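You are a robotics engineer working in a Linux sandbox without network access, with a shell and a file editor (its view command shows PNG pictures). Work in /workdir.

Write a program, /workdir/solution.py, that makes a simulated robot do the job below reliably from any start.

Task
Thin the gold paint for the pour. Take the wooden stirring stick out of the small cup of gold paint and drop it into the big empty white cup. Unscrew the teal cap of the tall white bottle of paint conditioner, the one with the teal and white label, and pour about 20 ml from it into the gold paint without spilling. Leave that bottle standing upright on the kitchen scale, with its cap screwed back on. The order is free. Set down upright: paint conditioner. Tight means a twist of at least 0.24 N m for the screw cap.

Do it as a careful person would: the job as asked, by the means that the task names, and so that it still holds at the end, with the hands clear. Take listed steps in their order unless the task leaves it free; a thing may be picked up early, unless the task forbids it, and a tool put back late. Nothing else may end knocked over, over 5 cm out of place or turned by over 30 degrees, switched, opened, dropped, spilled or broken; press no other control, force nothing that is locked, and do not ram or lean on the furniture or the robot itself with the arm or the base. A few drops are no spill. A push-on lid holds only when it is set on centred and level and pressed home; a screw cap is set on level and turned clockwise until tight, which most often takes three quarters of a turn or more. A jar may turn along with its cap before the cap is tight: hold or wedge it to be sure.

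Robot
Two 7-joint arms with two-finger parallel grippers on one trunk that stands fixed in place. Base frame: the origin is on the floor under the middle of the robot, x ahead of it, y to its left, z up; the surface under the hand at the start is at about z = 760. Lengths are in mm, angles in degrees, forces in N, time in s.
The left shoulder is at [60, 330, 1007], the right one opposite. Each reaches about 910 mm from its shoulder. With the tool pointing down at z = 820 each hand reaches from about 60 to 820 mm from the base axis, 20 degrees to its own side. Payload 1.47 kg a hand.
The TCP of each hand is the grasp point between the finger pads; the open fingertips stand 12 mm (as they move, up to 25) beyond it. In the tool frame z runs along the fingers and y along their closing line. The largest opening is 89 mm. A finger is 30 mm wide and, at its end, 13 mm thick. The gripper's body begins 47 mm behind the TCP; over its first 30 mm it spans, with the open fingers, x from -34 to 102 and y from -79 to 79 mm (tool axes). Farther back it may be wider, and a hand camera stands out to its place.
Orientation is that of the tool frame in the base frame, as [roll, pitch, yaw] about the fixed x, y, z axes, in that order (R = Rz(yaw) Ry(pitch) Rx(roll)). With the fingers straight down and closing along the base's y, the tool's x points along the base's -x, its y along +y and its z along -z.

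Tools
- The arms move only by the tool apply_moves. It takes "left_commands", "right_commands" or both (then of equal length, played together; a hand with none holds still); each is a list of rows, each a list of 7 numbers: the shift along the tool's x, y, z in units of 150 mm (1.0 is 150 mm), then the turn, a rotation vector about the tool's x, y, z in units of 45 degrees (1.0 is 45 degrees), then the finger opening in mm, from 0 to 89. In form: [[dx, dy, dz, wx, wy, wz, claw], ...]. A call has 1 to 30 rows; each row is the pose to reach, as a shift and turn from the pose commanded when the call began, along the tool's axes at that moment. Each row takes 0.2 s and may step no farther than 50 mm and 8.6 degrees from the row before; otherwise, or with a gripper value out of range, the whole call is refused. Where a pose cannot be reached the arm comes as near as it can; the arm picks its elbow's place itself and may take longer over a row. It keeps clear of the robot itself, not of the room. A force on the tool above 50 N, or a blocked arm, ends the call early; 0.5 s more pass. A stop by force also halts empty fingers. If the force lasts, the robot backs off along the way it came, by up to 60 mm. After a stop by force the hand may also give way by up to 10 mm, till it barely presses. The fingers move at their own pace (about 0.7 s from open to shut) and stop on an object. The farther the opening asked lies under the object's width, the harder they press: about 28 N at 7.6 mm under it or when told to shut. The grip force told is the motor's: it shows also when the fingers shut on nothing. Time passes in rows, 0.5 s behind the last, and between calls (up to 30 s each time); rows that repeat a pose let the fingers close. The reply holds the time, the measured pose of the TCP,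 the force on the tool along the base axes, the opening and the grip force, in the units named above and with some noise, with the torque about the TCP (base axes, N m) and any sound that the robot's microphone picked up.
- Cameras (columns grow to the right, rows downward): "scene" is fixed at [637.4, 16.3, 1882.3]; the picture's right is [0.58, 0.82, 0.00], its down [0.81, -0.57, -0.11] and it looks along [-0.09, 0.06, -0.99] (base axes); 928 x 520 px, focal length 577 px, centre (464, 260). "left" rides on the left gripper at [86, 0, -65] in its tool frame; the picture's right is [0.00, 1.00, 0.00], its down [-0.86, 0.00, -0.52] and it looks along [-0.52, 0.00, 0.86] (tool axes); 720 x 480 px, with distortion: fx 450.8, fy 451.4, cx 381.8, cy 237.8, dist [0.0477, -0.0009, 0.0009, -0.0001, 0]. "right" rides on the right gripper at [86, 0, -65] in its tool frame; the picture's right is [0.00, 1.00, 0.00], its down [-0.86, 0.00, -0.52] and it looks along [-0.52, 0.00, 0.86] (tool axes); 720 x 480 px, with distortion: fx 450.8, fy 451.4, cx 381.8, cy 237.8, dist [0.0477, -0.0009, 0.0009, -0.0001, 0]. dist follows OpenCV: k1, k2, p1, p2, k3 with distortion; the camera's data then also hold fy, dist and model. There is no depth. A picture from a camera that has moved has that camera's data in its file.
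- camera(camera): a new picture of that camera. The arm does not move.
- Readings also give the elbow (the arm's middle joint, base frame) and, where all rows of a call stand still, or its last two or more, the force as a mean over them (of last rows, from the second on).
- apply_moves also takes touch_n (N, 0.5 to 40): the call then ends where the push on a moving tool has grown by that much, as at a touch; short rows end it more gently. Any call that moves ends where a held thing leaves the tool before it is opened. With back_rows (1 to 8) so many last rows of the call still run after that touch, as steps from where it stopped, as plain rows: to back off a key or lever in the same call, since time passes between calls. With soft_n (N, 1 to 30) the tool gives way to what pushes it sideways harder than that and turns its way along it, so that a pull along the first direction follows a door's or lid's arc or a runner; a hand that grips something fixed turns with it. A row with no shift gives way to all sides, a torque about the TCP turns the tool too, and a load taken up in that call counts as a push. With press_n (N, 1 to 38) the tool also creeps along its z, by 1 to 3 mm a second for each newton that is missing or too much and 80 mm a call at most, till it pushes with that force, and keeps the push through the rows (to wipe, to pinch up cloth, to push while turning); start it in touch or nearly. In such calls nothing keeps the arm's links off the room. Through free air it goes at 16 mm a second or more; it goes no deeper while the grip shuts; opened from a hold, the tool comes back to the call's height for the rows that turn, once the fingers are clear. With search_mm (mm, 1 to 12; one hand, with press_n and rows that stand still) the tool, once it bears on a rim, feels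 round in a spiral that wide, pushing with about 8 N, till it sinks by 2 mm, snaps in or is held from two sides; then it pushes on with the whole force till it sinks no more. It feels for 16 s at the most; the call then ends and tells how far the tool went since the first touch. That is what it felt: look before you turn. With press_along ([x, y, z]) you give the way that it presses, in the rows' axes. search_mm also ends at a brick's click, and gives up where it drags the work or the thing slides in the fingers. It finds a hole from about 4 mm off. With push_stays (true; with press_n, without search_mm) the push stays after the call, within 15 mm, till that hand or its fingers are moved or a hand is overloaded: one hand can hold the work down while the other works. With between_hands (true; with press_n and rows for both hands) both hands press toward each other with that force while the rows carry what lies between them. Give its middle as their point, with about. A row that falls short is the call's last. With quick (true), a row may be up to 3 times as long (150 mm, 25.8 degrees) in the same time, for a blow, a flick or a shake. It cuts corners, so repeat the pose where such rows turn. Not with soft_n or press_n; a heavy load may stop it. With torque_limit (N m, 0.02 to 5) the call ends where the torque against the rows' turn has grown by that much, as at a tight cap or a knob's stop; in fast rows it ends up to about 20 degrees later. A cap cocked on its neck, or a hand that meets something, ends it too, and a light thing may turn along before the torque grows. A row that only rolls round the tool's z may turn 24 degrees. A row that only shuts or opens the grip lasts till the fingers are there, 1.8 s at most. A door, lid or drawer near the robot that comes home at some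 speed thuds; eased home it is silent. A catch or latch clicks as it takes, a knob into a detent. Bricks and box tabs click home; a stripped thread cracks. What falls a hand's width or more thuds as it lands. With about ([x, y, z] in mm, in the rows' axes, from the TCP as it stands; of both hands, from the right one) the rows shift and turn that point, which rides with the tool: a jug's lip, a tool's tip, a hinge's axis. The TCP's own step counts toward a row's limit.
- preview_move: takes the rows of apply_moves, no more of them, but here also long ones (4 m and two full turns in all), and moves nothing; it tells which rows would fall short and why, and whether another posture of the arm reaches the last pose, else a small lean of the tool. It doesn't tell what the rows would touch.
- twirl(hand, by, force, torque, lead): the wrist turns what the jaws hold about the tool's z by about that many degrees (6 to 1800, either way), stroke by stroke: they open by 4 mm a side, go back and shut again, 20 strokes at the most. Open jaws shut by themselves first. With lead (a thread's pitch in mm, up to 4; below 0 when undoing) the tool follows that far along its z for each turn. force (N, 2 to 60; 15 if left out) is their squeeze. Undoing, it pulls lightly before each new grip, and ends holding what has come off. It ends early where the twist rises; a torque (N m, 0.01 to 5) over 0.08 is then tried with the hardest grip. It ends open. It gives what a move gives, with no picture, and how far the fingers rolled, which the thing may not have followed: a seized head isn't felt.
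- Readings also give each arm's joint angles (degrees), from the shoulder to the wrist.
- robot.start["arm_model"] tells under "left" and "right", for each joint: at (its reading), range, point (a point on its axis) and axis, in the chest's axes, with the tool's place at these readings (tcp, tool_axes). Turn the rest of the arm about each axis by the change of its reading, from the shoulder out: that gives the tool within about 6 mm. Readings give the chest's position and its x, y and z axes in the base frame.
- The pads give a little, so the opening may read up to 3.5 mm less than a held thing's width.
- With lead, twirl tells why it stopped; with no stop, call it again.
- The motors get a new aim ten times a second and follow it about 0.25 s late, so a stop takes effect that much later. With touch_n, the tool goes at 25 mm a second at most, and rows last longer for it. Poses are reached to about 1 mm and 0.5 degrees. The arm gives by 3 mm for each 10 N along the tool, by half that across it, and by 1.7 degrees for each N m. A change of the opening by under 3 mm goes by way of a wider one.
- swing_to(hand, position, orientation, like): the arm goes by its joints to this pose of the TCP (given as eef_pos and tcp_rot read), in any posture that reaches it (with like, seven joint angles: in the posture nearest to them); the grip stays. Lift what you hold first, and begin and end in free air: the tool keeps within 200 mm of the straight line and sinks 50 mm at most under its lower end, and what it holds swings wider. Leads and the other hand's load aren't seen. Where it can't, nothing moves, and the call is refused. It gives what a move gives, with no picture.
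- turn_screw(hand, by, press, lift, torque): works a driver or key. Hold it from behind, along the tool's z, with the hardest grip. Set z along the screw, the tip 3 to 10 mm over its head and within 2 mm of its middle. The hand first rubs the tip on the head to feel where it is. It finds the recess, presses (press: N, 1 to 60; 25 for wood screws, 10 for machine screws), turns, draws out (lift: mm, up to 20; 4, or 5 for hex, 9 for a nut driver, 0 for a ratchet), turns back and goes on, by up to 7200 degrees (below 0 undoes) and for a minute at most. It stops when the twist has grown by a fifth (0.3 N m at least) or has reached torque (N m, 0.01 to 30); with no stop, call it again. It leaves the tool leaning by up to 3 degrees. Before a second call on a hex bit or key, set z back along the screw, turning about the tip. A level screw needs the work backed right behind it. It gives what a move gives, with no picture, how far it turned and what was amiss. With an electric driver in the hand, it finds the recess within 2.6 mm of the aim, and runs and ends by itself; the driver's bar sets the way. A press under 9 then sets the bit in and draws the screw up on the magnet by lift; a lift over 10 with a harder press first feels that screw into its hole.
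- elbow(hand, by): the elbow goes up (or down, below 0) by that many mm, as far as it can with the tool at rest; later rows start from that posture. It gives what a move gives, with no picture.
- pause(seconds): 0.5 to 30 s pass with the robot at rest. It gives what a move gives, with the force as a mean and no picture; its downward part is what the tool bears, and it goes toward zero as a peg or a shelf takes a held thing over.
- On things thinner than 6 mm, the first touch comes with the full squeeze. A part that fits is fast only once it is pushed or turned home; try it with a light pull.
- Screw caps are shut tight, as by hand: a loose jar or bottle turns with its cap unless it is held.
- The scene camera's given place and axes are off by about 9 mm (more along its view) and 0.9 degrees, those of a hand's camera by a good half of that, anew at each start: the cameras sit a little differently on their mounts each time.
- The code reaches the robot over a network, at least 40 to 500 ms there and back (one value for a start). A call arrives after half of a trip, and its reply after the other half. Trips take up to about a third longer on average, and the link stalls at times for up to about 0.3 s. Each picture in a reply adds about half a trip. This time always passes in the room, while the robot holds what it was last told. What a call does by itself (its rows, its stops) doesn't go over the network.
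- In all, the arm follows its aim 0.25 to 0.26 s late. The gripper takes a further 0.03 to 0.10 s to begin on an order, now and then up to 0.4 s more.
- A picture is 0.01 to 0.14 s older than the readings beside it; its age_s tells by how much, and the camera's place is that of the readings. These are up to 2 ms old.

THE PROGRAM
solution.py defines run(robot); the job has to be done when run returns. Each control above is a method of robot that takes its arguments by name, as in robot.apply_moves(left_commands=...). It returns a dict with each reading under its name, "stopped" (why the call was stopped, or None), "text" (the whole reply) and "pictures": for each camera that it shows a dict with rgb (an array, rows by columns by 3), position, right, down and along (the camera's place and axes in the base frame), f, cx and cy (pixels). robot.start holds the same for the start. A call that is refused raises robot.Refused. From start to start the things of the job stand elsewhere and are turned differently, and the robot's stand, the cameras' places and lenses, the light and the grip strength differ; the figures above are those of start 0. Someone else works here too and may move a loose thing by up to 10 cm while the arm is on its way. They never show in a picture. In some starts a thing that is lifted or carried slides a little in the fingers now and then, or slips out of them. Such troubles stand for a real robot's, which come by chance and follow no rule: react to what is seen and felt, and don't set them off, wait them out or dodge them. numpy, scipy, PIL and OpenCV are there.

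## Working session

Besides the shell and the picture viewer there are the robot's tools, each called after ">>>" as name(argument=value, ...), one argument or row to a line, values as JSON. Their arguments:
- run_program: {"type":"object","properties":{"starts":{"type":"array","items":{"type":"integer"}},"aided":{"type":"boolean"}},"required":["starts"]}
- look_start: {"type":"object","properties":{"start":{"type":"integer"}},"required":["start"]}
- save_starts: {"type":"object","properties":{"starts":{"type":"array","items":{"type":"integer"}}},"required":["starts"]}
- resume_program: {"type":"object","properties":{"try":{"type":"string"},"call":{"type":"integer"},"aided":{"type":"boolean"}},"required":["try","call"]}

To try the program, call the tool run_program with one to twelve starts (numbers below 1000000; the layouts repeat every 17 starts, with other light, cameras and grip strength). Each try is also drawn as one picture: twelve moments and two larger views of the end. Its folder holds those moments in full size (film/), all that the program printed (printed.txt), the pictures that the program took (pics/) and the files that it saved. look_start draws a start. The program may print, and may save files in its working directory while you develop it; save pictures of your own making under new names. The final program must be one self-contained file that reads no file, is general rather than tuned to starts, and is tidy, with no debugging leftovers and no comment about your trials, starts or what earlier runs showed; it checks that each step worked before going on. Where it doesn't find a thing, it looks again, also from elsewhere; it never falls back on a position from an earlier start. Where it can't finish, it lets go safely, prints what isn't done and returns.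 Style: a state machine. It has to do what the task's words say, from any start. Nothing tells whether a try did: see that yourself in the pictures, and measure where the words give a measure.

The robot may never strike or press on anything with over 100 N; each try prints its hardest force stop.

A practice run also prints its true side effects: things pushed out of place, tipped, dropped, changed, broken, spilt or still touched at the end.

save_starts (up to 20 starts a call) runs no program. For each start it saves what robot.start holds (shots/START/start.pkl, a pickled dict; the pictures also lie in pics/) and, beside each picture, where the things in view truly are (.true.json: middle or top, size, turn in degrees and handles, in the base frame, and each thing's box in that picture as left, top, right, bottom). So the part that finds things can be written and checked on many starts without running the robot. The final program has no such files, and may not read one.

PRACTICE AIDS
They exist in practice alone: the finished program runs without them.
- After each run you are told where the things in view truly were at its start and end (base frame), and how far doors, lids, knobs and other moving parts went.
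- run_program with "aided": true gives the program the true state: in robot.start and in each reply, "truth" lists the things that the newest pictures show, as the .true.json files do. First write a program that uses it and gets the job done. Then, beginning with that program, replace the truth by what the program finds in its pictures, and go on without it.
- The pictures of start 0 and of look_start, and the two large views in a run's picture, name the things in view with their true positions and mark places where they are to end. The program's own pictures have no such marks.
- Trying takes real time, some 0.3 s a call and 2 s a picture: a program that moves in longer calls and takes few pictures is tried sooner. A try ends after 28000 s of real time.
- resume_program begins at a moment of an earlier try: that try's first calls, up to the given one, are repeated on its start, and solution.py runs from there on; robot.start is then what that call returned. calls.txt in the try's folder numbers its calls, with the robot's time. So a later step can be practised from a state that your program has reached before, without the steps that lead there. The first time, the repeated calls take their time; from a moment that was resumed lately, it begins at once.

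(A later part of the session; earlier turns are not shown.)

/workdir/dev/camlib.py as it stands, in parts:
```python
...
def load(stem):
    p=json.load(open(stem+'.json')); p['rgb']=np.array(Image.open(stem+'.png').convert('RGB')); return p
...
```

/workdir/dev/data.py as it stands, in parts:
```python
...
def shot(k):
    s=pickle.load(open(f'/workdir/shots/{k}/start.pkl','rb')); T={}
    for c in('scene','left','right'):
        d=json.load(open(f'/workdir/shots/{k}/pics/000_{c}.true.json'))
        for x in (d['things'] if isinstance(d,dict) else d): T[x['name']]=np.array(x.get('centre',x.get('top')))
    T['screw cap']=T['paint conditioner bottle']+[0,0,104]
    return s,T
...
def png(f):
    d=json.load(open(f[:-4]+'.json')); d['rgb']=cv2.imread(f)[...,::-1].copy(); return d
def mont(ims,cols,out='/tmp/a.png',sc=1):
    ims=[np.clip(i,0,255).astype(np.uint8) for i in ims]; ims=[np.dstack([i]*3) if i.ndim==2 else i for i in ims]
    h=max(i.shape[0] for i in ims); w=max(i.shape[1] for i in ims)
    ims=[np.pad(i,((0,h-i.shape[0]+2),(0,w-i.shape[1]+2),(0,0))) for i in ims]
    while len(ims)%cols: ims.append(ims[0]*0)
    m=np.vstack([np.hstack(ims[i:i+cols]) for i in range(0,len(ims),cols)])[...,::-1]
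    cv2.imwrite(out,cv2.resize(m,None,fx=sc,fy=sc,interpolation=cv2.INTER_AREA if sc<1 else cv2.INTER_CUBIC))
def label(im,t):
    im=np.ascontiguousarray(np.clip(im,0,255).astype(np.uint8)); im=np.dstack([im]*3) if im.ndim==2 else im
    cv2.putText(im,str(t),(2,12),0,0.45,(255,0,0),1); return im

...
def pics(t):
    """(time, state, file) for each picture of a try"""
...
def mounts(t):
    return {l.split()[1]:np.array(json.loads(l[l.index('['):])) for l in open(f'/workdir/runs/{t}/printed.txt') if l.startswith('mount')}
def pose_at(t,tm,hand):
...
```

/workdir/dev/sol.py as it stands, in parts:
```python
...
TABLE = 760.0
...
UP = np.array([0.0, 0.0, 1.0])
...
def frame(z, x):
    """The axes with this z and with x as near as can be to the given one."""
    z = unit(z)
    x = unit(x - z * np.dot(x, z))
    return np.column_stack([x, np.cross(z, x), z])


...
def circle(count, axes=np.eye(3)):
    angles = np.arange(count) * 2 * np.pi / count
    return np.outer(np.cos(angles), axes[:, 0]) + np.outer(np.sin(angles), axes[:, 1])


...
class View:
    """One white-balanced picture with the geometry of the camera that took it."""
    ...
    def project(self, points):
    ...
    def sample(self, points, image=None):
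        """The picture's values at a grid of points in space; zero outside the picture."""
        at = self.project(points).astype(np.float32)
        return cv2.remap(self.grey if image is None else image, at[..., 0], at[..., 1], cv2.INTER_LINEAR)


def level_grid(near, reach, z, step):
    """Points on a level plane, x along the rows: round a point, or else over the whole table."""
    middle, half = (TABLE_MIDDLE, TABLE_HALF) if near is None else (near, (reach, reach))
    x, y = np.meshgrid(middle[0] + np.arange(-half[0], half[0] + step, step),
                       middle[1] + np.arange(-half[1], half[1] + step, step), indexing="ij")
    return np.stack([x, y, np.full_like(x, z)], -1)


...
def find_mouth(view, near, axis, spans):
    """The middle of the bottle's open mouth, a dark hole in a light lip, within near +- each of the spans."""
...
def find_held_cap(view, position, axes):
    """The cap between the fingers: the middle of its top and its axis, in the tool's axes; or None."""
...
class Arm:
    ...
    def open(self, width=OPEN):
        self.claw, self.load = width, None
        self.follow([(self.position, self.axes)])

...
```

View /tmp/a.png

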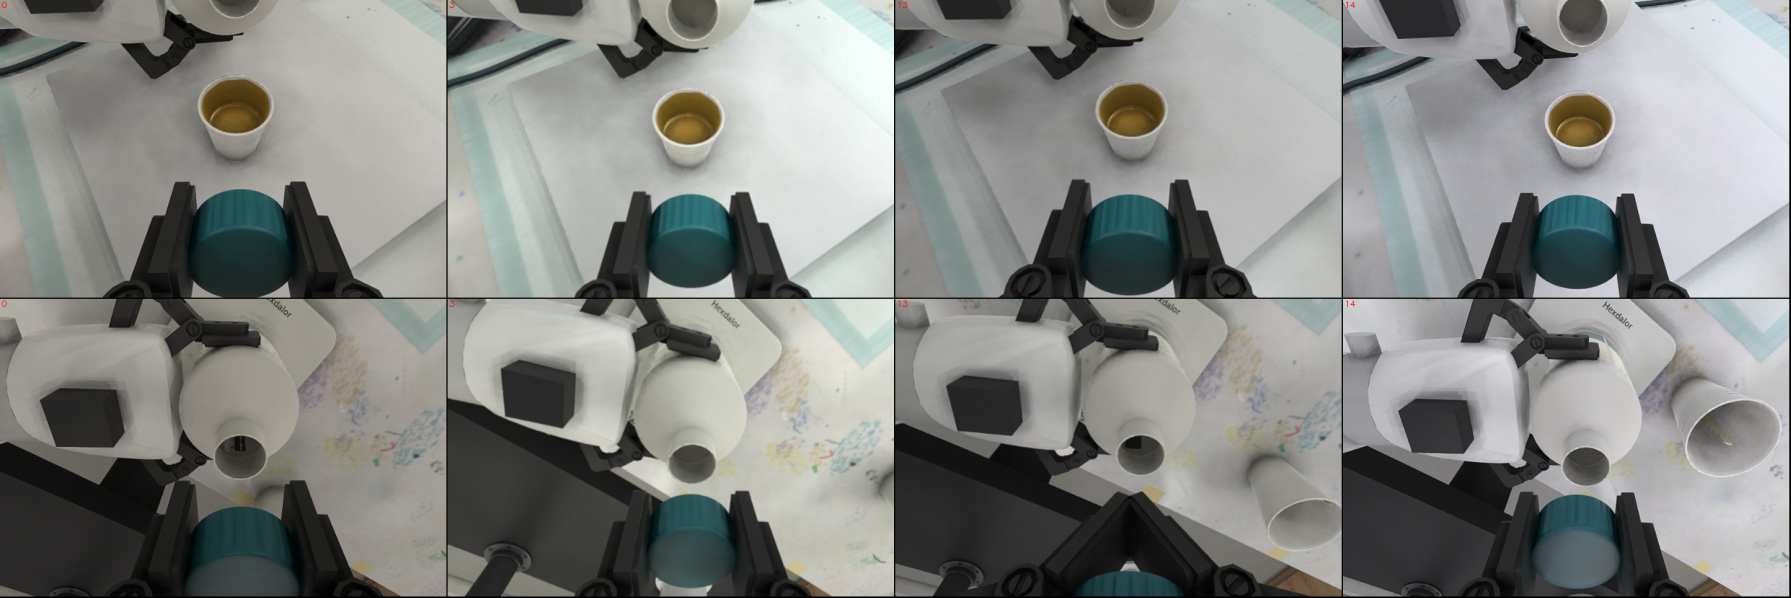

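```bash
cd /workdir/dev && cat > t8.py <<'E'
from data import *
import sol
ims=[]
for s in (0,13,3,14):
    t=f'010_start{s}'; P=pics(t); M=mounts(t)
    k=[i for i,p in enumerate(P) if p[1]=='weigh'][0]
    row=[]
    for tm,st,f in P[k:]:
        v=sol.View(png(f),M['right']); p,R=pose_at(t,tm,'right')
        sol.find_held_cap.d=(np.zeros(4),0)
        sol.find_held_cap(v,p,R)
        print(s,tm,st,sol.find_held_cap.d[0],round(sol.find_held_cap.d[1],1))
        row.append(label(v.rgb[260:,250:520],f'{s} {tm}'))
    ims+=row[:22:2]
mont(ims,11,sc=0.6)
E
python3 t8.py; awk '$1>165 && $3=="r"' ../runs/010_start13/moves.txt | cut -c1-150 | head -70
```

```text
0 184.4 weigh [-0.2  1.4 -2.5  0.8] 0.9
0 186.2 weigh [-0.2  1.4 -2.5  0.8] 0.9
0 197.3 carry_to_paint [-1.2 -0.4 -0.2 -1.3] 1.0
0 200.1 carry_to_paint [-1.1 -0.2 -0.5  0.3] 0.9
0 206.2 carry_to_paint [-1.1  0.1 -0.5  0.4] 0.9
0 214.6 pour [-0.8 -0.2 -0.7  0.2] 1.0
0 235.3 set_on_scale [ 2.4 -0.  -6.4  8.4] 3.2
0 244.1 weigh [-0.5  1.2 -2.7  1.5] 0.9
0 245.9 weigh [-0.5  1.2 -2.5  0.8] 0.8
0 257.1 carry_to_paint [-1.1 -0.5 -0.4 -1.2] 1.0
0 259.9 carry_to_paint [-1.3 -0.2 -0.6 -1.2] 1.0
0 266.0 carry_to_paint [-1.7  0.2 -0.4  0.1] 1.0
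0 273.5 pour [-0.9 -0.1 -0.7 -0.3] 1.0
0 294.1 set_on_scale [-0.7  1.2 -4.9  2.5] 0.6
0 301.3 weigh [-0.7  1.2 -4.8  2.2] 1.2
0 303.1 weigh [-0.8  1.1 -4.7  2.1] 0.8
0 313.6 carry_to_paint [ 11.5  -0.7 -18.7  12.4] 8.1
0 316.5 carry_to_paint [  7.   -0.2 -15.3  10.8] 5.6
0 322.5 carry_to_paint [-2.9  0.2 -8.   7.8] 1.8
0 330.1 pour [ 10.1  -0.4 -17.7   9.9] 7.4
0 350.3 set_on_scale [ 16.3   0.9 -24.2   9.5] 10.0
0 356.8 weigh [ 16.2   0.9 -24.    9.7] 10.4
0 358.6 weigh [ 15.8   0.9 -23.8  10. ] 10.3
0 368.5 screw_on [ 11.8  -0.2 -20.7   8.3] 7.6
0 371.1 screw_on [ 12.    0.2 -20.8   8. ] 7.7
0 373.7 screw_on [ 17.6  -0.1 -24.6  10.7] 11.8
0 376.2 screw_on [ 12.3   0.2 -20.5   8.5] 7.4
0 378.9 screw_on [ 17.1  -0.1 -24.2  10.8] 11.6
13 174.7 weigh [ 2.   0.4 -3.8  3.3] 1.1
13 176.5 weigh [ 2.1  0.3 -3.9  3.5] 0.9
13 187.5 carry_to_paint [-1.1  0.3 -4.7 -0.6] 1.5
13 190.7 carry_to_paint [-1.1  0.4 -5.9  0.1] 0.9
13 196.9 carry_to_paint [-0.9  0.6 -6.1  0.5] 0.9
13 204.5 pour [-0.9  0.4 -6.2  0.5] 0.9
13 225.3 set_on_scale [  1.2   0.4 -10.8   3.4] 0.8
13 232.5 weigh [  1.5   0.4 -11.    2.9] 0.8
13 234.4 weigh [  1.5   0.4 -11.    3.6] 0.9
13 247.0 carry_to_paint [ -2.8   0.2 -12.   14.2] 2.4
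13 249.9 carry_to_paint [ -1.9   0.2 -12.7  11.6] 2.9
13 256.2 carry_to_paint [ -1.1   0.6 -13.5  14.2] 2.0
13 263.9 pour [ -1.3   0.3 -13.5  14. ] 2.1
13 284.8 set_on_scale [ -0.4   0.2 -14.8   6.1] 1.7
13 290.7 weigh [ -0.3   0.2 -14.7   4.8] 2.6
13 292.6 weigh [ -0.3   0.2 -14.8   5.4] 1.9
13 305.8 carry_to_paint [  5.8   0.4 -20.7  21. ] 6.4
13 308.8 carry_to_paint [ 21.6   0.8 -32.6  11.8] 12.0
13 315.1 carry_to_paint [  3.6   0.7 -20.4  18.2] 5.8
13 322.8 pour [  9.1   0.5 -24.   17.8] 7.8
13 343.3 set_on_scale [ 18.7   0.4 -34.6  23.9] 16.8
13 350.5 weigh [ 25.    0.3 -39.1  17.5] 22.5
13 352.5 weigh [ 18.9   0.4 -34.9  24.1] 17.0
13 362.1 screw_on [ 16.7   1.1 -36.4  29.5] 28.6
13 364.8 screw_on [ 16.6   1.3 -35.8  29.5] 28.6
13 367.5 screw_on [ 14.7   0.9 -35.   29.9] 29.5
13 370.2 screw_on [ 14.8   1.  -34.9  29.7] 29.6
13 372.9 screw_on [ 14.3   1.  -34.5  29.9] 29.4
3 176.0 weigh [-1.2 -1.   0.1  2.7] 1.2
3 177.9 weigh [-1.2 -0.9  0.3  2.2] 1.3
3 188.9 carry_to_paint [-0.7 -0.6  3.8  0.3] 0.7
3 191.5 carry_to_paint [-0.5 -0.8  3.4  1.3] 0.6
3 197.7 carry_to_paint [-0.4 -0.7  3.3  1.4] 0.6
3 205.2 pour [-0.6 -0.6  3.3  1.3] 0.5
3 225.5 set_on_scale [-1.9 -1.2  0.7  1.6] 0.7
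3 233.2 weigh [-1.  -1.5 -0.5  3. ] 1.6
3 234.9 weigh [-1.8 -1.2  0.5  1.9] 0.9
3 245.9 carry_to_paint [-0.9 -0.6  3.5  0.5] 0.7
3 248.6 carry_to_paint [-0.7 -0.7  3.4  0.9] 0.7
3 254.6 carry_to_paint [-0.7 -0.7  3.6  0.8] 0.6
3 262.1 pour [-0.6 -0.9  3.4  0.9] 0.6
3 282.1 set_on_scale [-2.  -1.   0.8  1.2] 0.7
3 289.3 weigh [-1.8 -1.1  0.6  1.7] 1.1
3 291.0 weigh [-1.8 -1.1  0.6  1.5] 1.0
3 302.9 carry_to_paint [-1.5 -0.4  3.9 -0. ] 0.8
3 305.5 carry_to_paint [-1.1 -0.3  3.3  0.9] 0.5
3 311.8 carry_to_paint [-1.2 -0.1  3.5  0.6] 0.5
3 319.1 pour [-1.1 -0.2  3.5  0.7] 0.4
3 340.8 set_on_scale [-2.  -1.1  0.6  1.4] 0.9
3 348.4 weigh [-1.7 -1.1  0.3  1.9] 1.1
3 350.2 weigh [-1.9 -1.1  0.5  1.7] 1.2
3 358.3 screw_on [-1.2 -1.1  1.2  1. ] 0.9
3 397.9 tighten [0. 0. 0. 0.] 0
14 179.8 weigh [ 0.5  0.6 -0.4  1.7] 1.0
14 181.4 weigh [ 0.7  0.6 -0.4  1.6] 1.0
14 191.3 carry_to_paint [ 0.7 -0.7  2.8 -0.2] 0.7
14 193.5 carry_to_paint [ 1.1 -0.4  2.7  0.5] 0.5
14 199.9 carry_to_paint [ 0.8 -0.4  3.1  0.2] 0.6
14 207.1 pour [ 0.7 -0.5  2.7  0.1] 0.5
14 226.4 set_on_scale [ 0.5  0.6 -0.5  2.7] 1.0
14 233.4 weigh [ 0.9  0.6 -0.7  2. ] 1.1
14 234.9 weigh [ 0.8  0.6 -0.6  1.8] 1.2
14 245.3 carry_to_paint [ 0.2 -0.6  3.1 -0.2] 0.7
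14 247.5 carry_to_paint [ 0.4 -0.5  2.9  0.1] 0.4
14 253.4 carry_to_paint [ 0.2 -0.4  3.2 -0.1] 0.4
14 260.3 pour [ 0.5 -0.5  2.8  0. ] 0.4
14 279.6 set_on_scale [ 0.5  0.6 -1.   3.2] 1.3
14 286.7 weigh [ 0.4  0.7 -0.6  2.1] 1.1
14 288.2 weigh [ 3.8 -0.1 -4.6  7.9] 2.3
14 298.5 carry_to_paint [ 0.4 -0.5  3.   0.1] 0.8
14 301.1 carry_to_paint [ 0.3 -0.3  2.8  0.3] 0.6
14 306.6 carry_to_paint [ 0.1 -0.2  3.1 -0.2] 0.5
14 314.9 pour [ 0.2 -0.4  2.7  0.2] 0.6
14 334.5 set_on_scale [-0.2  0.6 -0.8  2.4] 0.8
14 341.7 weigh [ 1.8  0.2 -3.   4.5] 1.9
14 343.2 weigh [ 0.9  0.5 -1.8  2.6] 1.3
14 351.0 screw_on [ 0.1 -0.5  1.2 -1. ] 0.6
14 360.6 screw_on [ 0.1 -0.7  0.6 -0.8] 0.7
14 400.9 tighten [0. 0. 0. 0.] 0
 169.9   590 r call [419.6, -145.9, 1079.9] [180.0, 0.1, -33.0] F[0.0, -0.2, 0.1] op 34.7 28 q[-106, 20, 141, 113, -12, 82, 71]
 172.1   601 r call [406.4, -159.2, 1080.3] [-179.8, 0.1, -74.8] F[0.1, 0.6, -0.4] op 34.7 28 q[-116, 22, 149, 116, -11, 82, 111]
 173.2   606 r call [403.6, -158.2, 1031.8] [-180.0, 0.0, -74.7] F[-0.1, 0.1, 0.5] op 34.7 28 q[-115, 22, 147, 125, -12, 75, 112]
 174.5   613 r call [403.5, -158.2, 1031.7] [-180.0, 0.0, -74.7] F[0.7, 0.6, 0.1] op 34.7 28 q[-115, 22, 147, 125, -12, 75, 112]
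 176.3   622 r call [403.4, -158.2, 1031.7] [-180.0, 0.0, -74.7] F[-0.4, -0.5, 0.5] op 34.7 28 q[-115, 22, 147, 125, -12, 75, 112]
 179.4   642 r call [403.3, -157.8, 1079.4] [179.9, 0.0, -74.7] F[0.4, -0.2, 0.1] op 34.5 28 q[-115, 22, 149, 117, -11, 83, 112]
 184.5   679 r call [757.3, -110.3, 1079.4] [-179.9, -59.1, 54.1] F[0.4, 0.0, -1.9] op 34.5 28 q[-135, -33, 130, 85, 89, 58, -90]
 186.0   688 r call [757.6, -113.4, 995.0] [-179.8, -59.1, 54.0] F[-0.2, 0.2, -0.4] op 34.5 28 q[-137, -37, 134, 90, 97, 56, -101]
 187.3   695 r call [757.5, -113.1, 995.1] [-179.8, -59.1, 54.0] F[-0.7, -0.3, -0.7] op 34.5 28 q[-137, -37, 134, 90, 97, 56, -101]
 189.2   706 r call [757.3, -110.9, 924.8] [-179.8, -59.1, 54.0] F[-0.2, 0.6, -0.1] op 34.5 28 q[-139, -43, 138, 92, 104, 55, -109]
 190.4   714 r call [757.3, -110.6, 925.0] [-179.8, -59.1, 54.0] F[0.0, 0.1, -0.2] op 34.5 28 q[-139, -43, 138, 92, 104, 55, -109]
 204.3   768 r call [757.4, -110.4, 924.8] [-179.8, -59.1, 54.0] F[0.3, 0.4, 1.1] op 34.5 28 q[-139, -43, 138, 92, 105, 55, -109]
 217.6   796 r call [756.3, -108.6, 1079.2] [-179.7, -59.0, 54.0] F[-0.4, -0.8, -1.3] op 34.5 28 q[-135, -33, 130, 85, 89, 58, -90]
 222.6   809 r call [405.2, -160.4, 1080.2] [-179.9, -0.3, -74.7] F[0.0, 0.4, -0.4] op 34.5 28 q[-115, 22, 149, 116, -12, 83, 112]
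 223.8   812 r call [405.8, -158.3, 1030.9] [-179.9, 0.2, -74.7] F[-0.4, -0.1, -0.5] op 34.5 28 q[-114, 22, 146, 124, -12, 75, 112]
 225.0   813 r call [405.7, -157.9, 1031.1] [-179.9, 0.2, -74.7] F[0.3, -0.8, -0.2] op 34.5 28 q[-114, 22, 146, 124, -12, 75, 112]
 232.3   830 r call [405.6, -157.9, 1031.2] [-179.9, 0.2, -74.7] F[0.0, 0.4, 0.0] op 34.5 27 q[-114, 22, 146, 124, -12, 75, 112]
 234.2   833 r call [405.6, -157.9, 1031.2] [-179.9, 0.2, -74.7] F[1.1, -0.9, -0.7] op 34.5 28 q[-114, 22, 146, 124, -12, 75, 112]
 239.0   846 r call [404.8, -158.0, 1079.5] [-179.9, 0.1, -74.7] F[-0.5, -0.6, 0.7] op 34.5 28 q[-112, 23, 147, 117, -12, 83, 113]
 243.9   863 r call [756.7, -110.7, 1081.1] [-179.8, -59.0, 53.8] F[0.1, 0.1, 0.0] op 34.5 28 q[-41, 49, 73, 91, -11, 23, -43]
 245.5   868 r call [756.8, -113.5, 993.6] [179.6, -59.3, 54.4] F[0.2, 0.6, -0.5] op 34.5 27 q[-41, 56, 69, 97, -13, 14, -47]
 246.8   872 r call [756.9, -113.5, 994.0] [179.6, -59.3, 54.4] F[0.0, 0.0, 0.6] op 34.5 28 q[-41, 56, 69, 97, -13, 14, -47]
 248.5   878 r call [756.3, -112.4, 923.8] [-179.8, -59.0, 54.4] F[0.8, 0.0, 0.3] op 34.5 28 q[-39, 62, 66, 98, -15, 9, -51]
 249.7   882 r call [756.3, -112.4, 924.2] [-179.8, -59.0, 54.4] F[0.3, 0.6, 0.1] op 34.5 28 q[-39, 62, 66, 98, -15, 9, -51]
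 263.7   913 r call [756.5, -112.4, 924.0] [-179.8, -59.0, 54.3] F[0.8, 0.5, -0.7] op 34.5 28 q[-39, 62, 66, 98, -15, 9, -51]
 277.2   945 r call [755.1, -113.2, 1080.8] [-179.7, -58.9, 54.3] F[0.0, -0.3, -0.6] op 34.5 28 q[-42, 49, 74, 91, -10, 24, -44]
 282.2   956 r call [405.7, -156.6, 1079.8] [-179.8, 0.1, -74.9] F[-0.4, 0.5, -0.6] op 34.5 28 q[-113, 22, 147, 116, -12, 82, 113]
 283.3   959 r call [404.5, -158.6, 1031.5] [-179.8, 0.2, -74.9] F[-0.1, 0.3, 0.6] op 34.5 28 q[-114, 23, 146, 125, -13, 75, 113]
 284.6   961 r call [404.6, -158.5, 1031.3] [-179.9, 0.2, -74.9] F[-0.2, 0.1, -0.3] op 34.5 28 q[-114, 23, 146, 125, -13, 75, 113]
 290.5   974 r call [404.4, -158.5, 1031.3] [-179.9, 0.2, -74.9] F[1.2, 0.3, -0.2] op 34.5 28 q[-114, 23, 146, 125, -13, 75, 113]
 292.3   978 r call [404.4, -158.5, 1031.3] [-179.9, 0.2, -74.9] F[-0.4, 0.3, 0.1] op 34.5 28 q[-114, 23, 146, 125, -13, 75, 113]
 297.9   991 r call [403.3, -158.8, 1079.9] [-179.9, 0.1, -74.9] F[0.9, 0.1, -0.2] op 34.5 28 q[-112, 23, 147, 117, -12, 83, 113]
 303.0  1010 r call [757.5, -111.5, 1080.2] [-179.6, -58.9, 53.9] F[-0.3, 0.1, 0.0] op 34.5 28 q[-41, 50, 74, 90, -13, 24, -42]
 304.4  1015 r call [755.9, -112.0, 995.8] [179.5, -59.3, 54.6] F[-0.6, -0.2, 0.1] op 34.5 28 q[-41, 56, 70, 97, -16, 14, -46]
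 305.6  1018 r call [756.2, -112.2, 995.4] [179.6, -59.2, 54.5] F[-0.7, 0.3, 0.0] op 34.5 28 q[-41, 56, 70, 97, -15, 14, -46]
 307.3  1026 r call [756.0, -111.3, 923.8] [179.6, -59.2, 54.6] F[0.5, 0.7, -0.4] op 34.5 28 q[-39, 62, 66, 98, -18, 8, -49]
 308.6  1031 r call [756.2, -111.6, 924.1] [179.6, -59.2, 54.5] F[-0.1, -0.1, 0.0] op 34.5 28 q[-39, 62, 66, 98, -18, 8, -49]
 322.6  1063 r call [756.3, -111.6, 924.0] [179.6, -59.2, 54.5] F[0.5, -0.7, 0.0] op 34.5 28 q[-39, 62, 66, 98, -18, 8, -49]
 335.7  1090 r call [757.3, -112.7, 1079.7] [179.5, -59.1, 54.5] F[-0.3, 0.2, 0.0] op 34.5 28 q[-42, 50, 74, 91, -12, 23, -42]
 340.7  1099 r call [404.5, -157.8, 1082.2] [179.9, 0.2, -74.7] F[0.9, 0.6, 0.3] op 33.9 28 q[-115, 22, 148, 116, -11, 83, 112]
 341.9  1102 r call [405.5, -157.6, 1031.2] [179.9, 0.2, -74.6] F[0.5, -0.2, -0.1] op 33.9 28 q[-114, 22, 146, 124, -12, 75, 112]
 343.1  1104 r call [405.2, -157.4, 1031.3] [179.9, 0.2, -74.6] F[-0.8, -0.6, -0.3] op 34.4 28 q[-114, 22, 146, 124, -12, 75, 112]
 350.3  1116 r call [405.1, -157.4, 1031.3] [179.9, 0.2, -74.6] F[0.2, 0.8, -0.3] op 34.4 27 q[-114, 22, 146, 124, -12, 75, 112]
 352.2  1120 r call [405.1, -157.4, 1031.3] [179.9, 0.2, -74.6] F[-0.2, 0.2, -0.3] op 34.4 28 q[-114, 22, 146, 124, -12, 75, 112]
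 356.9  1131 r call [404.3, -157.8, 1061.5] [179.9, 0.2, -74.6] F[0.1, 0.4, 0.4] op 34.4 27 q[-113, 23, 146, 120, -12, 80, 113]
 360.6  1144 r call [489.3, -80.0, 1062.7] [-179.9, 0.1, 30.0] F[0.1, -0.8, 0.4] op 38.7 18 q[-97, -6, 124, 97, 5, 80, -4]
 361.8  1148 r call [488.7, -80.2, 1062.7] [-179.9, 0.0, 30.4] F[-0.1, 0.6, 0.4] op 38.7 18 q[-97, -6, 124, 97, 5, 80, -4]
 363.3  1153 r call [487.7, -79.9, 1061.9] [-179.8, 0.0, 30.4] F[-0.5, -0.6, 0.7] op 38.7 18 q[-97, -6, 124, 98, 5, 79, -4]
 364.6  1157 r call [487.7, -80.8, 1062.0] [-179.9, 0.0, 30.4] F[-0.2, 0.4, 0.7] op 38.7 18 q[-97, -5, 124, 98, 5, 79, -4]
 366.0  1163 r call [488.7, -79.8, 1061.7] [-179.9, 0.0, 30.5] F[0.4, -0.1, 0.1] op 38.7 19 q[-97, -6, 124, 97, 5, 80, -4]
 367.3  1167 r call [488.5, -80.5, 1061.6] [179.8, -0.3, 30.0] F[0.3, -0.2, 0.2] op 38.7 19 q[-96, -5, 124, 98, 4, 79, -3]
 368.7  1173 r call [487.5, -80.3, 1061.5] [-179.9, 0.1, 30.5] F[-0.7, -0.3, -0.4] op 38.7 18 q[-97, -5, 124, 98, 5, 80, -4]
 370.0  1176 r call [487.5, -80.2, 1061.4] [-179.9, 0.1, 30.5] F[0.4, 0.6, 0.0] op 38.7 19 q[-97, -5, 124, 98, 5, 80, -4]
 371.4  1182 r call [488.9, -80.5, 1062.7] [-179.9, 0.1, 30.5] F[-0.1, -0.3, 0.8] op 38.7 19 q[-97, -6, 124, 97, 5, 80, -4]
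 372.7  1186 r call [488.8, -80.4, 1062.8] [-179.9, 0.1, 30.5] F[1.0, 1.0, -0.9] op 38.7 19 q[-97, -6, 124, 97, 5, 80, -4]
```

View /tmp/a.png

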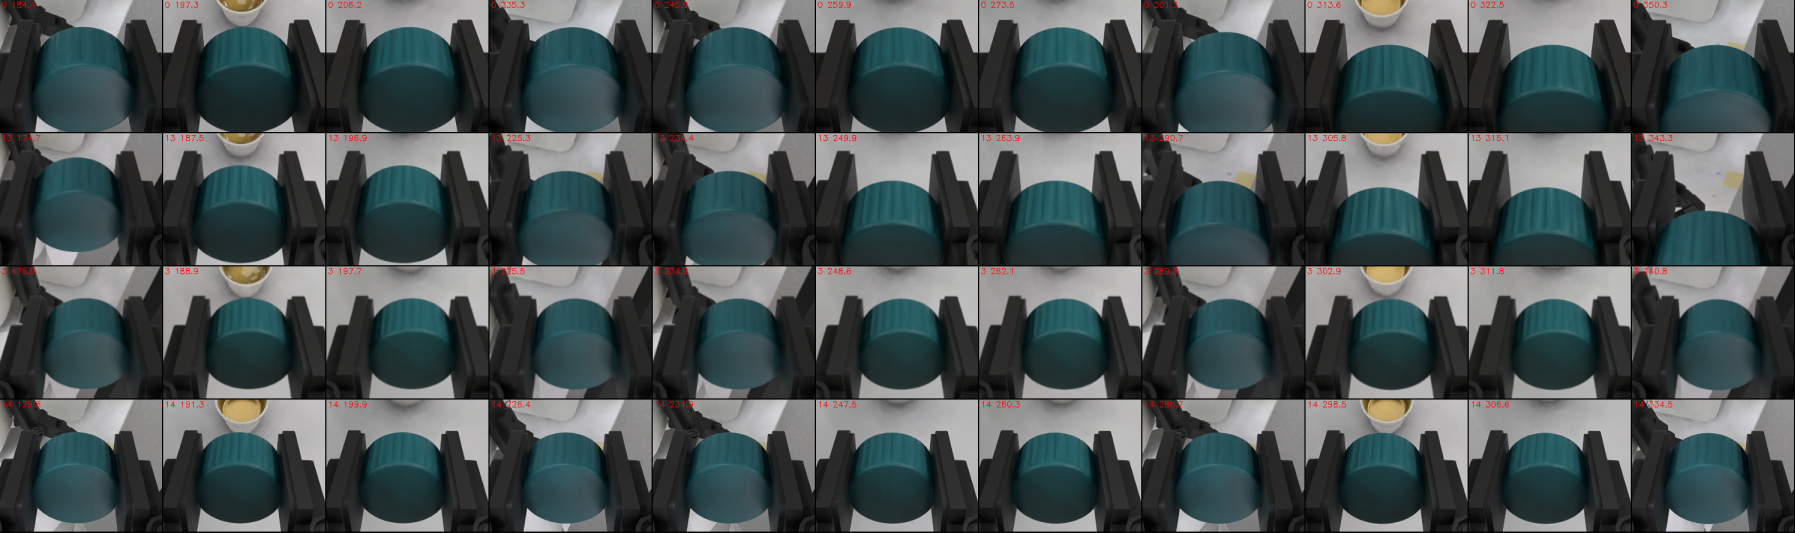

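```bash
cd /workdir/dev && awk '$1>343 && $1<372' ../runs/010_start14/moves.txt | cut -c1-150; grep -v "^grams\|^scale" ../runs/010_start14/printed.txt | cut -c1-150| head -24;  grep -v "^grams\|^scale" ../runs/010_start13/printed.txt | cut -c1-150| head -20; grep -v "^grams\|^scale" ../runs/010_start3/printed.txt | cut -c1-150| head -20
cat > t8.py <<'E'
from data import *
import sol
from sol import *
ims=[]
for s in (0,3,13,14):
    t=f'010_start{s}'; P=pics(t); M=mounts(t)
    for tm,st,f in [p for p in P if p[1]=='pour']:
        v=View(png(f),M['right']); p,R=pose_at(t,tm,'left')
        exp=p+R@[-91,0,0]; sight=frame(exp-v.origin,UP).T
        import types
        ring=circle(40,frame(-R[:,0],UP))*13
        src=open('src/b_vision.py').read()
        m=find_mouth(v,exp,-R[:,0],sight*[[22],[22],[18]])
        im=np.ascontiguousarray(np.clip(v.rgb,0,255).astype(np.uint8))
        for q in v.project(exp+ring): cv2.circle(im,tuple(q.round().astype(int)),1,(255,0,0),-1)
        ims.append(label(im[:200,250:520],f'{s} {find_mouth.s:.2f}'))
mont(ims,6,sc=1.1)
E
python3 t8.py
```

```text
 343.1   828 r call [454.6, -55.8, 1032.6] [-180.0, 0.0, -75.2] F[0.3, 0.3, -0.4] op 35.4 28 q[-72, -52, 74, 102, 50, 95, 74]
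 345.3   834 l call [538.8, 20.6, 906.0] [-178.1, 89.9, 126.5] F[-0.6, -0.2, -0.1] op 85.2 28 q[11, 19, 9, 139, 141, 70, 11]
 346.1   836 r call [453.6, -56.9, 1062.8] [180.0, 0.0, -75.1] F[0.5, 0.4, 0.4] op 35.4 28 q[-73, -50, 72, 98, 47, 98, 75]
 349.9   848 r call [539.2, 19.9, 1060.6] [-180.0, 0.0, 36.1] F[0.1, 0.0, 1.2] op 35.4 28 q[-104, -41, 110, 66, 39, 95, -20]
 350.9   851 r call [539.2, 20.0, 1060.7] [-180.0, -0.1, 36.1] F[-0.4, -0.1, 0.1] op 35.4 28 q[-104, -41, 110, 66, 39, 95, -20]
 352.6   857 r call [541.5, 18.9, 1024.0] [179.9, 0.1, 36.6] F[0.0, -0.3, 0.1] op 35.4 28 q[-101, -42, 109, 73, 39, 90, -22]
 353.7   860 r call [541.9, 18.6, 1024.2] [180.0, 0.1, 36.6] F[0.5, 0.0, 0.1] op 35.4 29 q[-101, -42, 110, 73, 39, 90, -22]
 354.5   862 r call [541.3, 16.4, 1023.5] [180.0, 0.1, 36.1] F[0.1, 0.1, -0.3] op 35.4 28 q[-101, -42, 109, 74, 39, 90, -22]
 355.6   866 r call [541.3, 16.4, 1023.2] [180.0, 0.1, 36.1] F[0.6, -0.9, -0.6] op 35.4 28 q[-101, -42, 109, 74, 39, 90, -22]
 357.5   871 r call [542.4, 16.2, 1015.1] [180.0, 0.2, 36.1] F[0.0, 0.1, 0.0] op 35.4 28 q[-100, -43, 109, 75, 40, 89, -22]
 358.5   875 r call [542.2, 15.2, 1061.7] [180.0, 0.2, 36.1] F[-0.3, 0.3, 0.4] op 35.4 28 q[-104, -42, 109, 66, 39, 96, -21]
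 359.5   877 r call [538.9, 21.2, 1062.3] [-179.9, -0.4, 36.6] F[-0.4, 0.0, -0.1] op 35.4 28 q[-103, -42, 109, 67, 39, 95, -20]
 360.5   880 r call [538.7, 21.5, 1062.2] [-179.9, -0.4, 36.6] F[0.8, -0.1, -1.1] op 35.4 28 q[-103, -42, 109, 66, 39, 95, -20]
 362.1   886 r call [542.0, 15.0, 1022.9] [-180.0, 0.2, 36.6] F[-1.3, 0.0, -0.7] op 35.4 28 q[-101, -42, 109, 74, 40, 90, -23]
 363.2   888 r call [542.1, 15.1, 1023.0] [-180.0, 0.2, 36.6] F[0.4, 0.9, -0.6] op 35.4 28 q[-101, -42, 109, 74, 40, 90, -23]
 364.0   891 r call [540.4, 16.3, 1021.9] [180.0, 0.2, 36.1] F[-0.3, 0.3, 0.5] op 35.4 28 q[-100, -42, 109, 74, 40, 90, -22]
 365.1   894 r call [540.3, 16.5, 1021.9] [180.0, 0.2, 36.1] F[0.4, 0.2, -0.3] op 35.4 28 q[-100, -42, 109, 74, 40, 90, -22]
 365.9   896 r call [541.6, 16.2, 1022.8] [-179.9, -0.3, 36.1] F[0.3, 0.3, -0.1] op 35.4 28 q[-100, -42, 108, 74, 40, 89, -22]
 367.0   899 r call [541.6, 16.2, 1023.0] [-179.9, -0.3, 36.1] F[0.4, 0.3, 0.5] op 35.4 28 q[-100, -42, 108, 74, 40, 89, -22]
 370.0   908 r call [541.5, 16.4, 1004.9] [180.0, -0.2, 36.4] F[-0.9, -0.3, 0.0] op 35.4 27 q[-99, -43, 108, 77, 40, 87, -23]
== calibrate 0.0
mount right [3.132, -3.263, -6.629, 0.464, -0.762, -0.255]
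mount left [1.66, 2.48, -6.041, 0.165, 0.021, 0.053]
== take_stick 30.7
gold [874.3  83.2 858. ] level 831.375 stick (array([ 834.4,   55.2,  901.6, -144.5,   56.1,   47.5]), 0.6586692753634141)
== drop_stick 53.9
big cup [ 590. -134.  878.]
== take_bottle 77.3
bottle [441.2 421.6 760. ] [ -1.  -12.5 127.8]
bottle [440.5 422.4 760. ] [ 0.1 -2.  72.1]
== set_on_scale 112.4
== unscrew 126.8
cap [ 538.8   17.4 1000. ] [537.7  19.6 906. ]
   >> 165.1 fingers rolled: -440.0
   >> 165.1 stopped: it has come off its thread and is still held
== weigh 166.6
poured 0.0
== carry_to_paint 181.3
spout [873.8  82.3 858. ] -24.927568132842715
== pour 202.3
aim [873.8  82.3 858. ] None 0.66534793
== stand_up 207.0
== set_on_scale 213.2
== weigh 231.5
== calibrate 0.0
mount right [1.261, 2.375, -4.594, 0.187, -0.162, -0.452]
mount left [0.883, 3.055, 6.079, -0.276, 0.257, -0.558]
== take_stick 29.4
gold [824.1 -18.6 858. ] level 831.75 stick (array([ 784.5,  -46.3,  900.3, -144.4,   56.7,   48. ]), 0.612937686511152)
== drop_stick 56.0
big cup [ 442. -360.  878.]
== take_bottle 77.5
bottle [377.4 172.1 760. ] [ -0.7  -2.3 141.7]
bottle [377.6 173.2 760. ] [ 0.6  0.5 68.2]
== set_on_scale 108.8
== unscrew 123.2
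cap [ 488.9  -82.5 1000. ] [488.3 -80.6 905.4]
   >> 159.4 fingers rolled: -430.0
   >> 159.4 stopped: it has come off its thread and is still held
== weigh 161.1
poured 0.0
== carry_to_paint 176.3
spout [823.3 -19.1 858. ] -32.58256780357039
== pour 199.5
== calibrate 0.0
mount right [-3.516, -2.069, -5.455, 0.341, 0.145, -0.393]
mount left [-0.741, -2.222, -0.338, -0.198, 0.143, 0.174]
== take_stick 30.1
gold [774.4  33.1 858. ] level 831.625 stick (array([ 734.4,    5.6,  899.9, -145.4,   56.9,   50.5]), 0.5176101648976607)
== drop_stick 59.9
big cup [ 500. -422.  878.]
== take_bottle 77.0
bottle [411.7 171.  760. ] [ -0.9   1.8 143.1]
bottle [411.8 171.6 760. ] [-0.1  0.8 70.1]
== set_on_scale 109.7
== unscrew 123.5
cap [ 440.2  -27.4 1000. ] [439.3 -28.6 906.2]
   >> 159.6 fingers rolled: -440.0
   >> 159.6 stopped: it has come off its thread and is still held
== weigh 161.5
poured 0.0
== carry_to_paint 177.7
spout [774.1  32.8 858. ] -34.60566447397373
== pour 200.3
```

View /tmp/a.png

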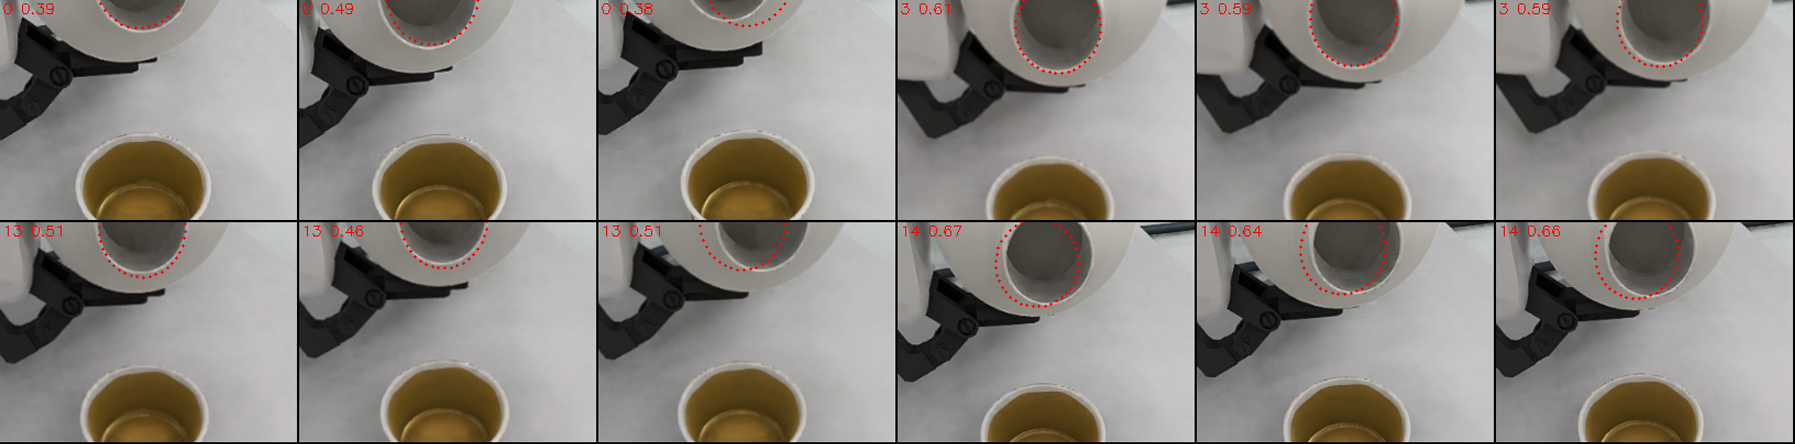

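```bash
cd /workdir/dev && cat > t9.py <<'E'
from data import *
import sol
from sol import *
from collections import defaultdict
D=defaultdict(list); ims=[]
for k in range(17):
    s,T=shot(k); pan=T['kitchen scale pan']
    d=json.load(open(f'/workdir/shots/{k}/pics/000_scene.true.json'))
    for x in (d['things'] if isinstance(d,dict) else d):
        D[x['name']].append((np.array(x.get('centre',x.get('top')))-pan*[1,1,0],x.get('size')))
    if k in(0,3,14,8):
        v=View(s['pictures']['scene']); g=level_grid(pan+[100,0,0],520,TABLE,2.0)
        im=np.ascontiguousarray(v.sample(g,v.rgb).clip(0,255).astype(np.uint8))
        for x in range(-400,601,100):
            for y in range(-500,501,100): cv2.circle(im,((y+520)//2,(x+420)//2),2 if x or y else 5,(255,0,0),-1)
        ims.append(im[::-1,::-1])
for n,l in D.items():
    a=np.array([p for p,_ in l]); print(n,len(l),a.min(0),a.max(0),l[0][1])
print(np.array([p for p,_ in D['big cup']])[:,:2].round().tolist())
mont(ims,2)
v=None
for t,tm in(('010_start0',235.3),('010_start14',288.2),('010_start14',351.0),('010_start3',358.3)):
    f=[p for p in pics(t) if p[0]==tm][0][2]; v=View(png(f)); b=cv2.GaussianBlur(v.rgb,(0,0),1.5)
    print(t,tm,[b[y,x].round().astype(int).tolist() for y,x in((350,380),(420,340),(420,380),(420,410),(420,430),(450,400),(400,300),(400,475))])
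E
python3 t9.py
```

```text
gold stirring stick 17 [322.  52. 852.] [322.  53. 852.] [114.0, 10.0, 2.0]
big cup 17 [-153. -393.  819.] [ 113. -153.  819.] [89.0, 87.0, 118.0]
paint conditioner bottle 17 [-149.  156.  869.] [  7. 425. 869.] [86.0, 86.0, 219.0]
gold paint cup 17 [336.  62. 829.] [336.  62. 829.] [54.0, 52.0, 58.0]
kitchen scale pan 17 [  0.   0. 778.] [  0.   0. 778.] [146.0, 140.0]
screw cap 17 [-149.  156.  973.] [  7. 425. 973.] [35.0, 35.0, 18.0]
kitchen scale tare button 15 [-104.  -55.  779.] [-104.  -55.  779.] None
kitchen scale 14 [-18.   0. 769.] [-18.   0. 769.] [170.0, 220.0, 18.0]
small cup 1 [ 127. -495.  789.] [ 127. -495.  789.] [54.0, 52.0, 58.0]
[[-153.0, -191.0], [-69.0, -161.0], [113.0, -301.0], [63.0, -393.0], [69.0, -300.0], [0.0, -241.0], [78.0, -313.0], [64.0, -338.0], [15.0, -346.0], [-60.0, -205.0], [-18.0, -256.0], [90.0, -384.0], [-54.0, -221.0], [-46.0, -278.0], [52.0, -153.0], [-36.0, -218.0], [-8.0, -190.0]]
010_start0 235.3 [[35, 79, 86], [41, 65, 71], [53, 77, 82], [64, 85, 90], [71, 88, 92], [59, 80, 85], [17, 21, 22], [7, 11, 12]]
010_start14 288.2 [[41, 85, 92], [40, 66, 70], [53, 79, 84], [61, 81, 85], [42, 62, 66], [59, 82, 88], [21, 27, 29], [42, 41, 41]]
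010_start14 351.0 [[39, 81, 88], [76, 91, 94], [89, 103, 108], [90, 101, 105], [86, 94, 98], [91, 104, 109], [21, 26, 27], [42, 43, 44]]
010_start3 358.3 [[37, 79, 86], [53, 64, 66], [57, 75, 77], [52, 69, 71], [46, 60, 62], [58, 81, 84], [39, 40, 40], [28, 33, 34]]
```

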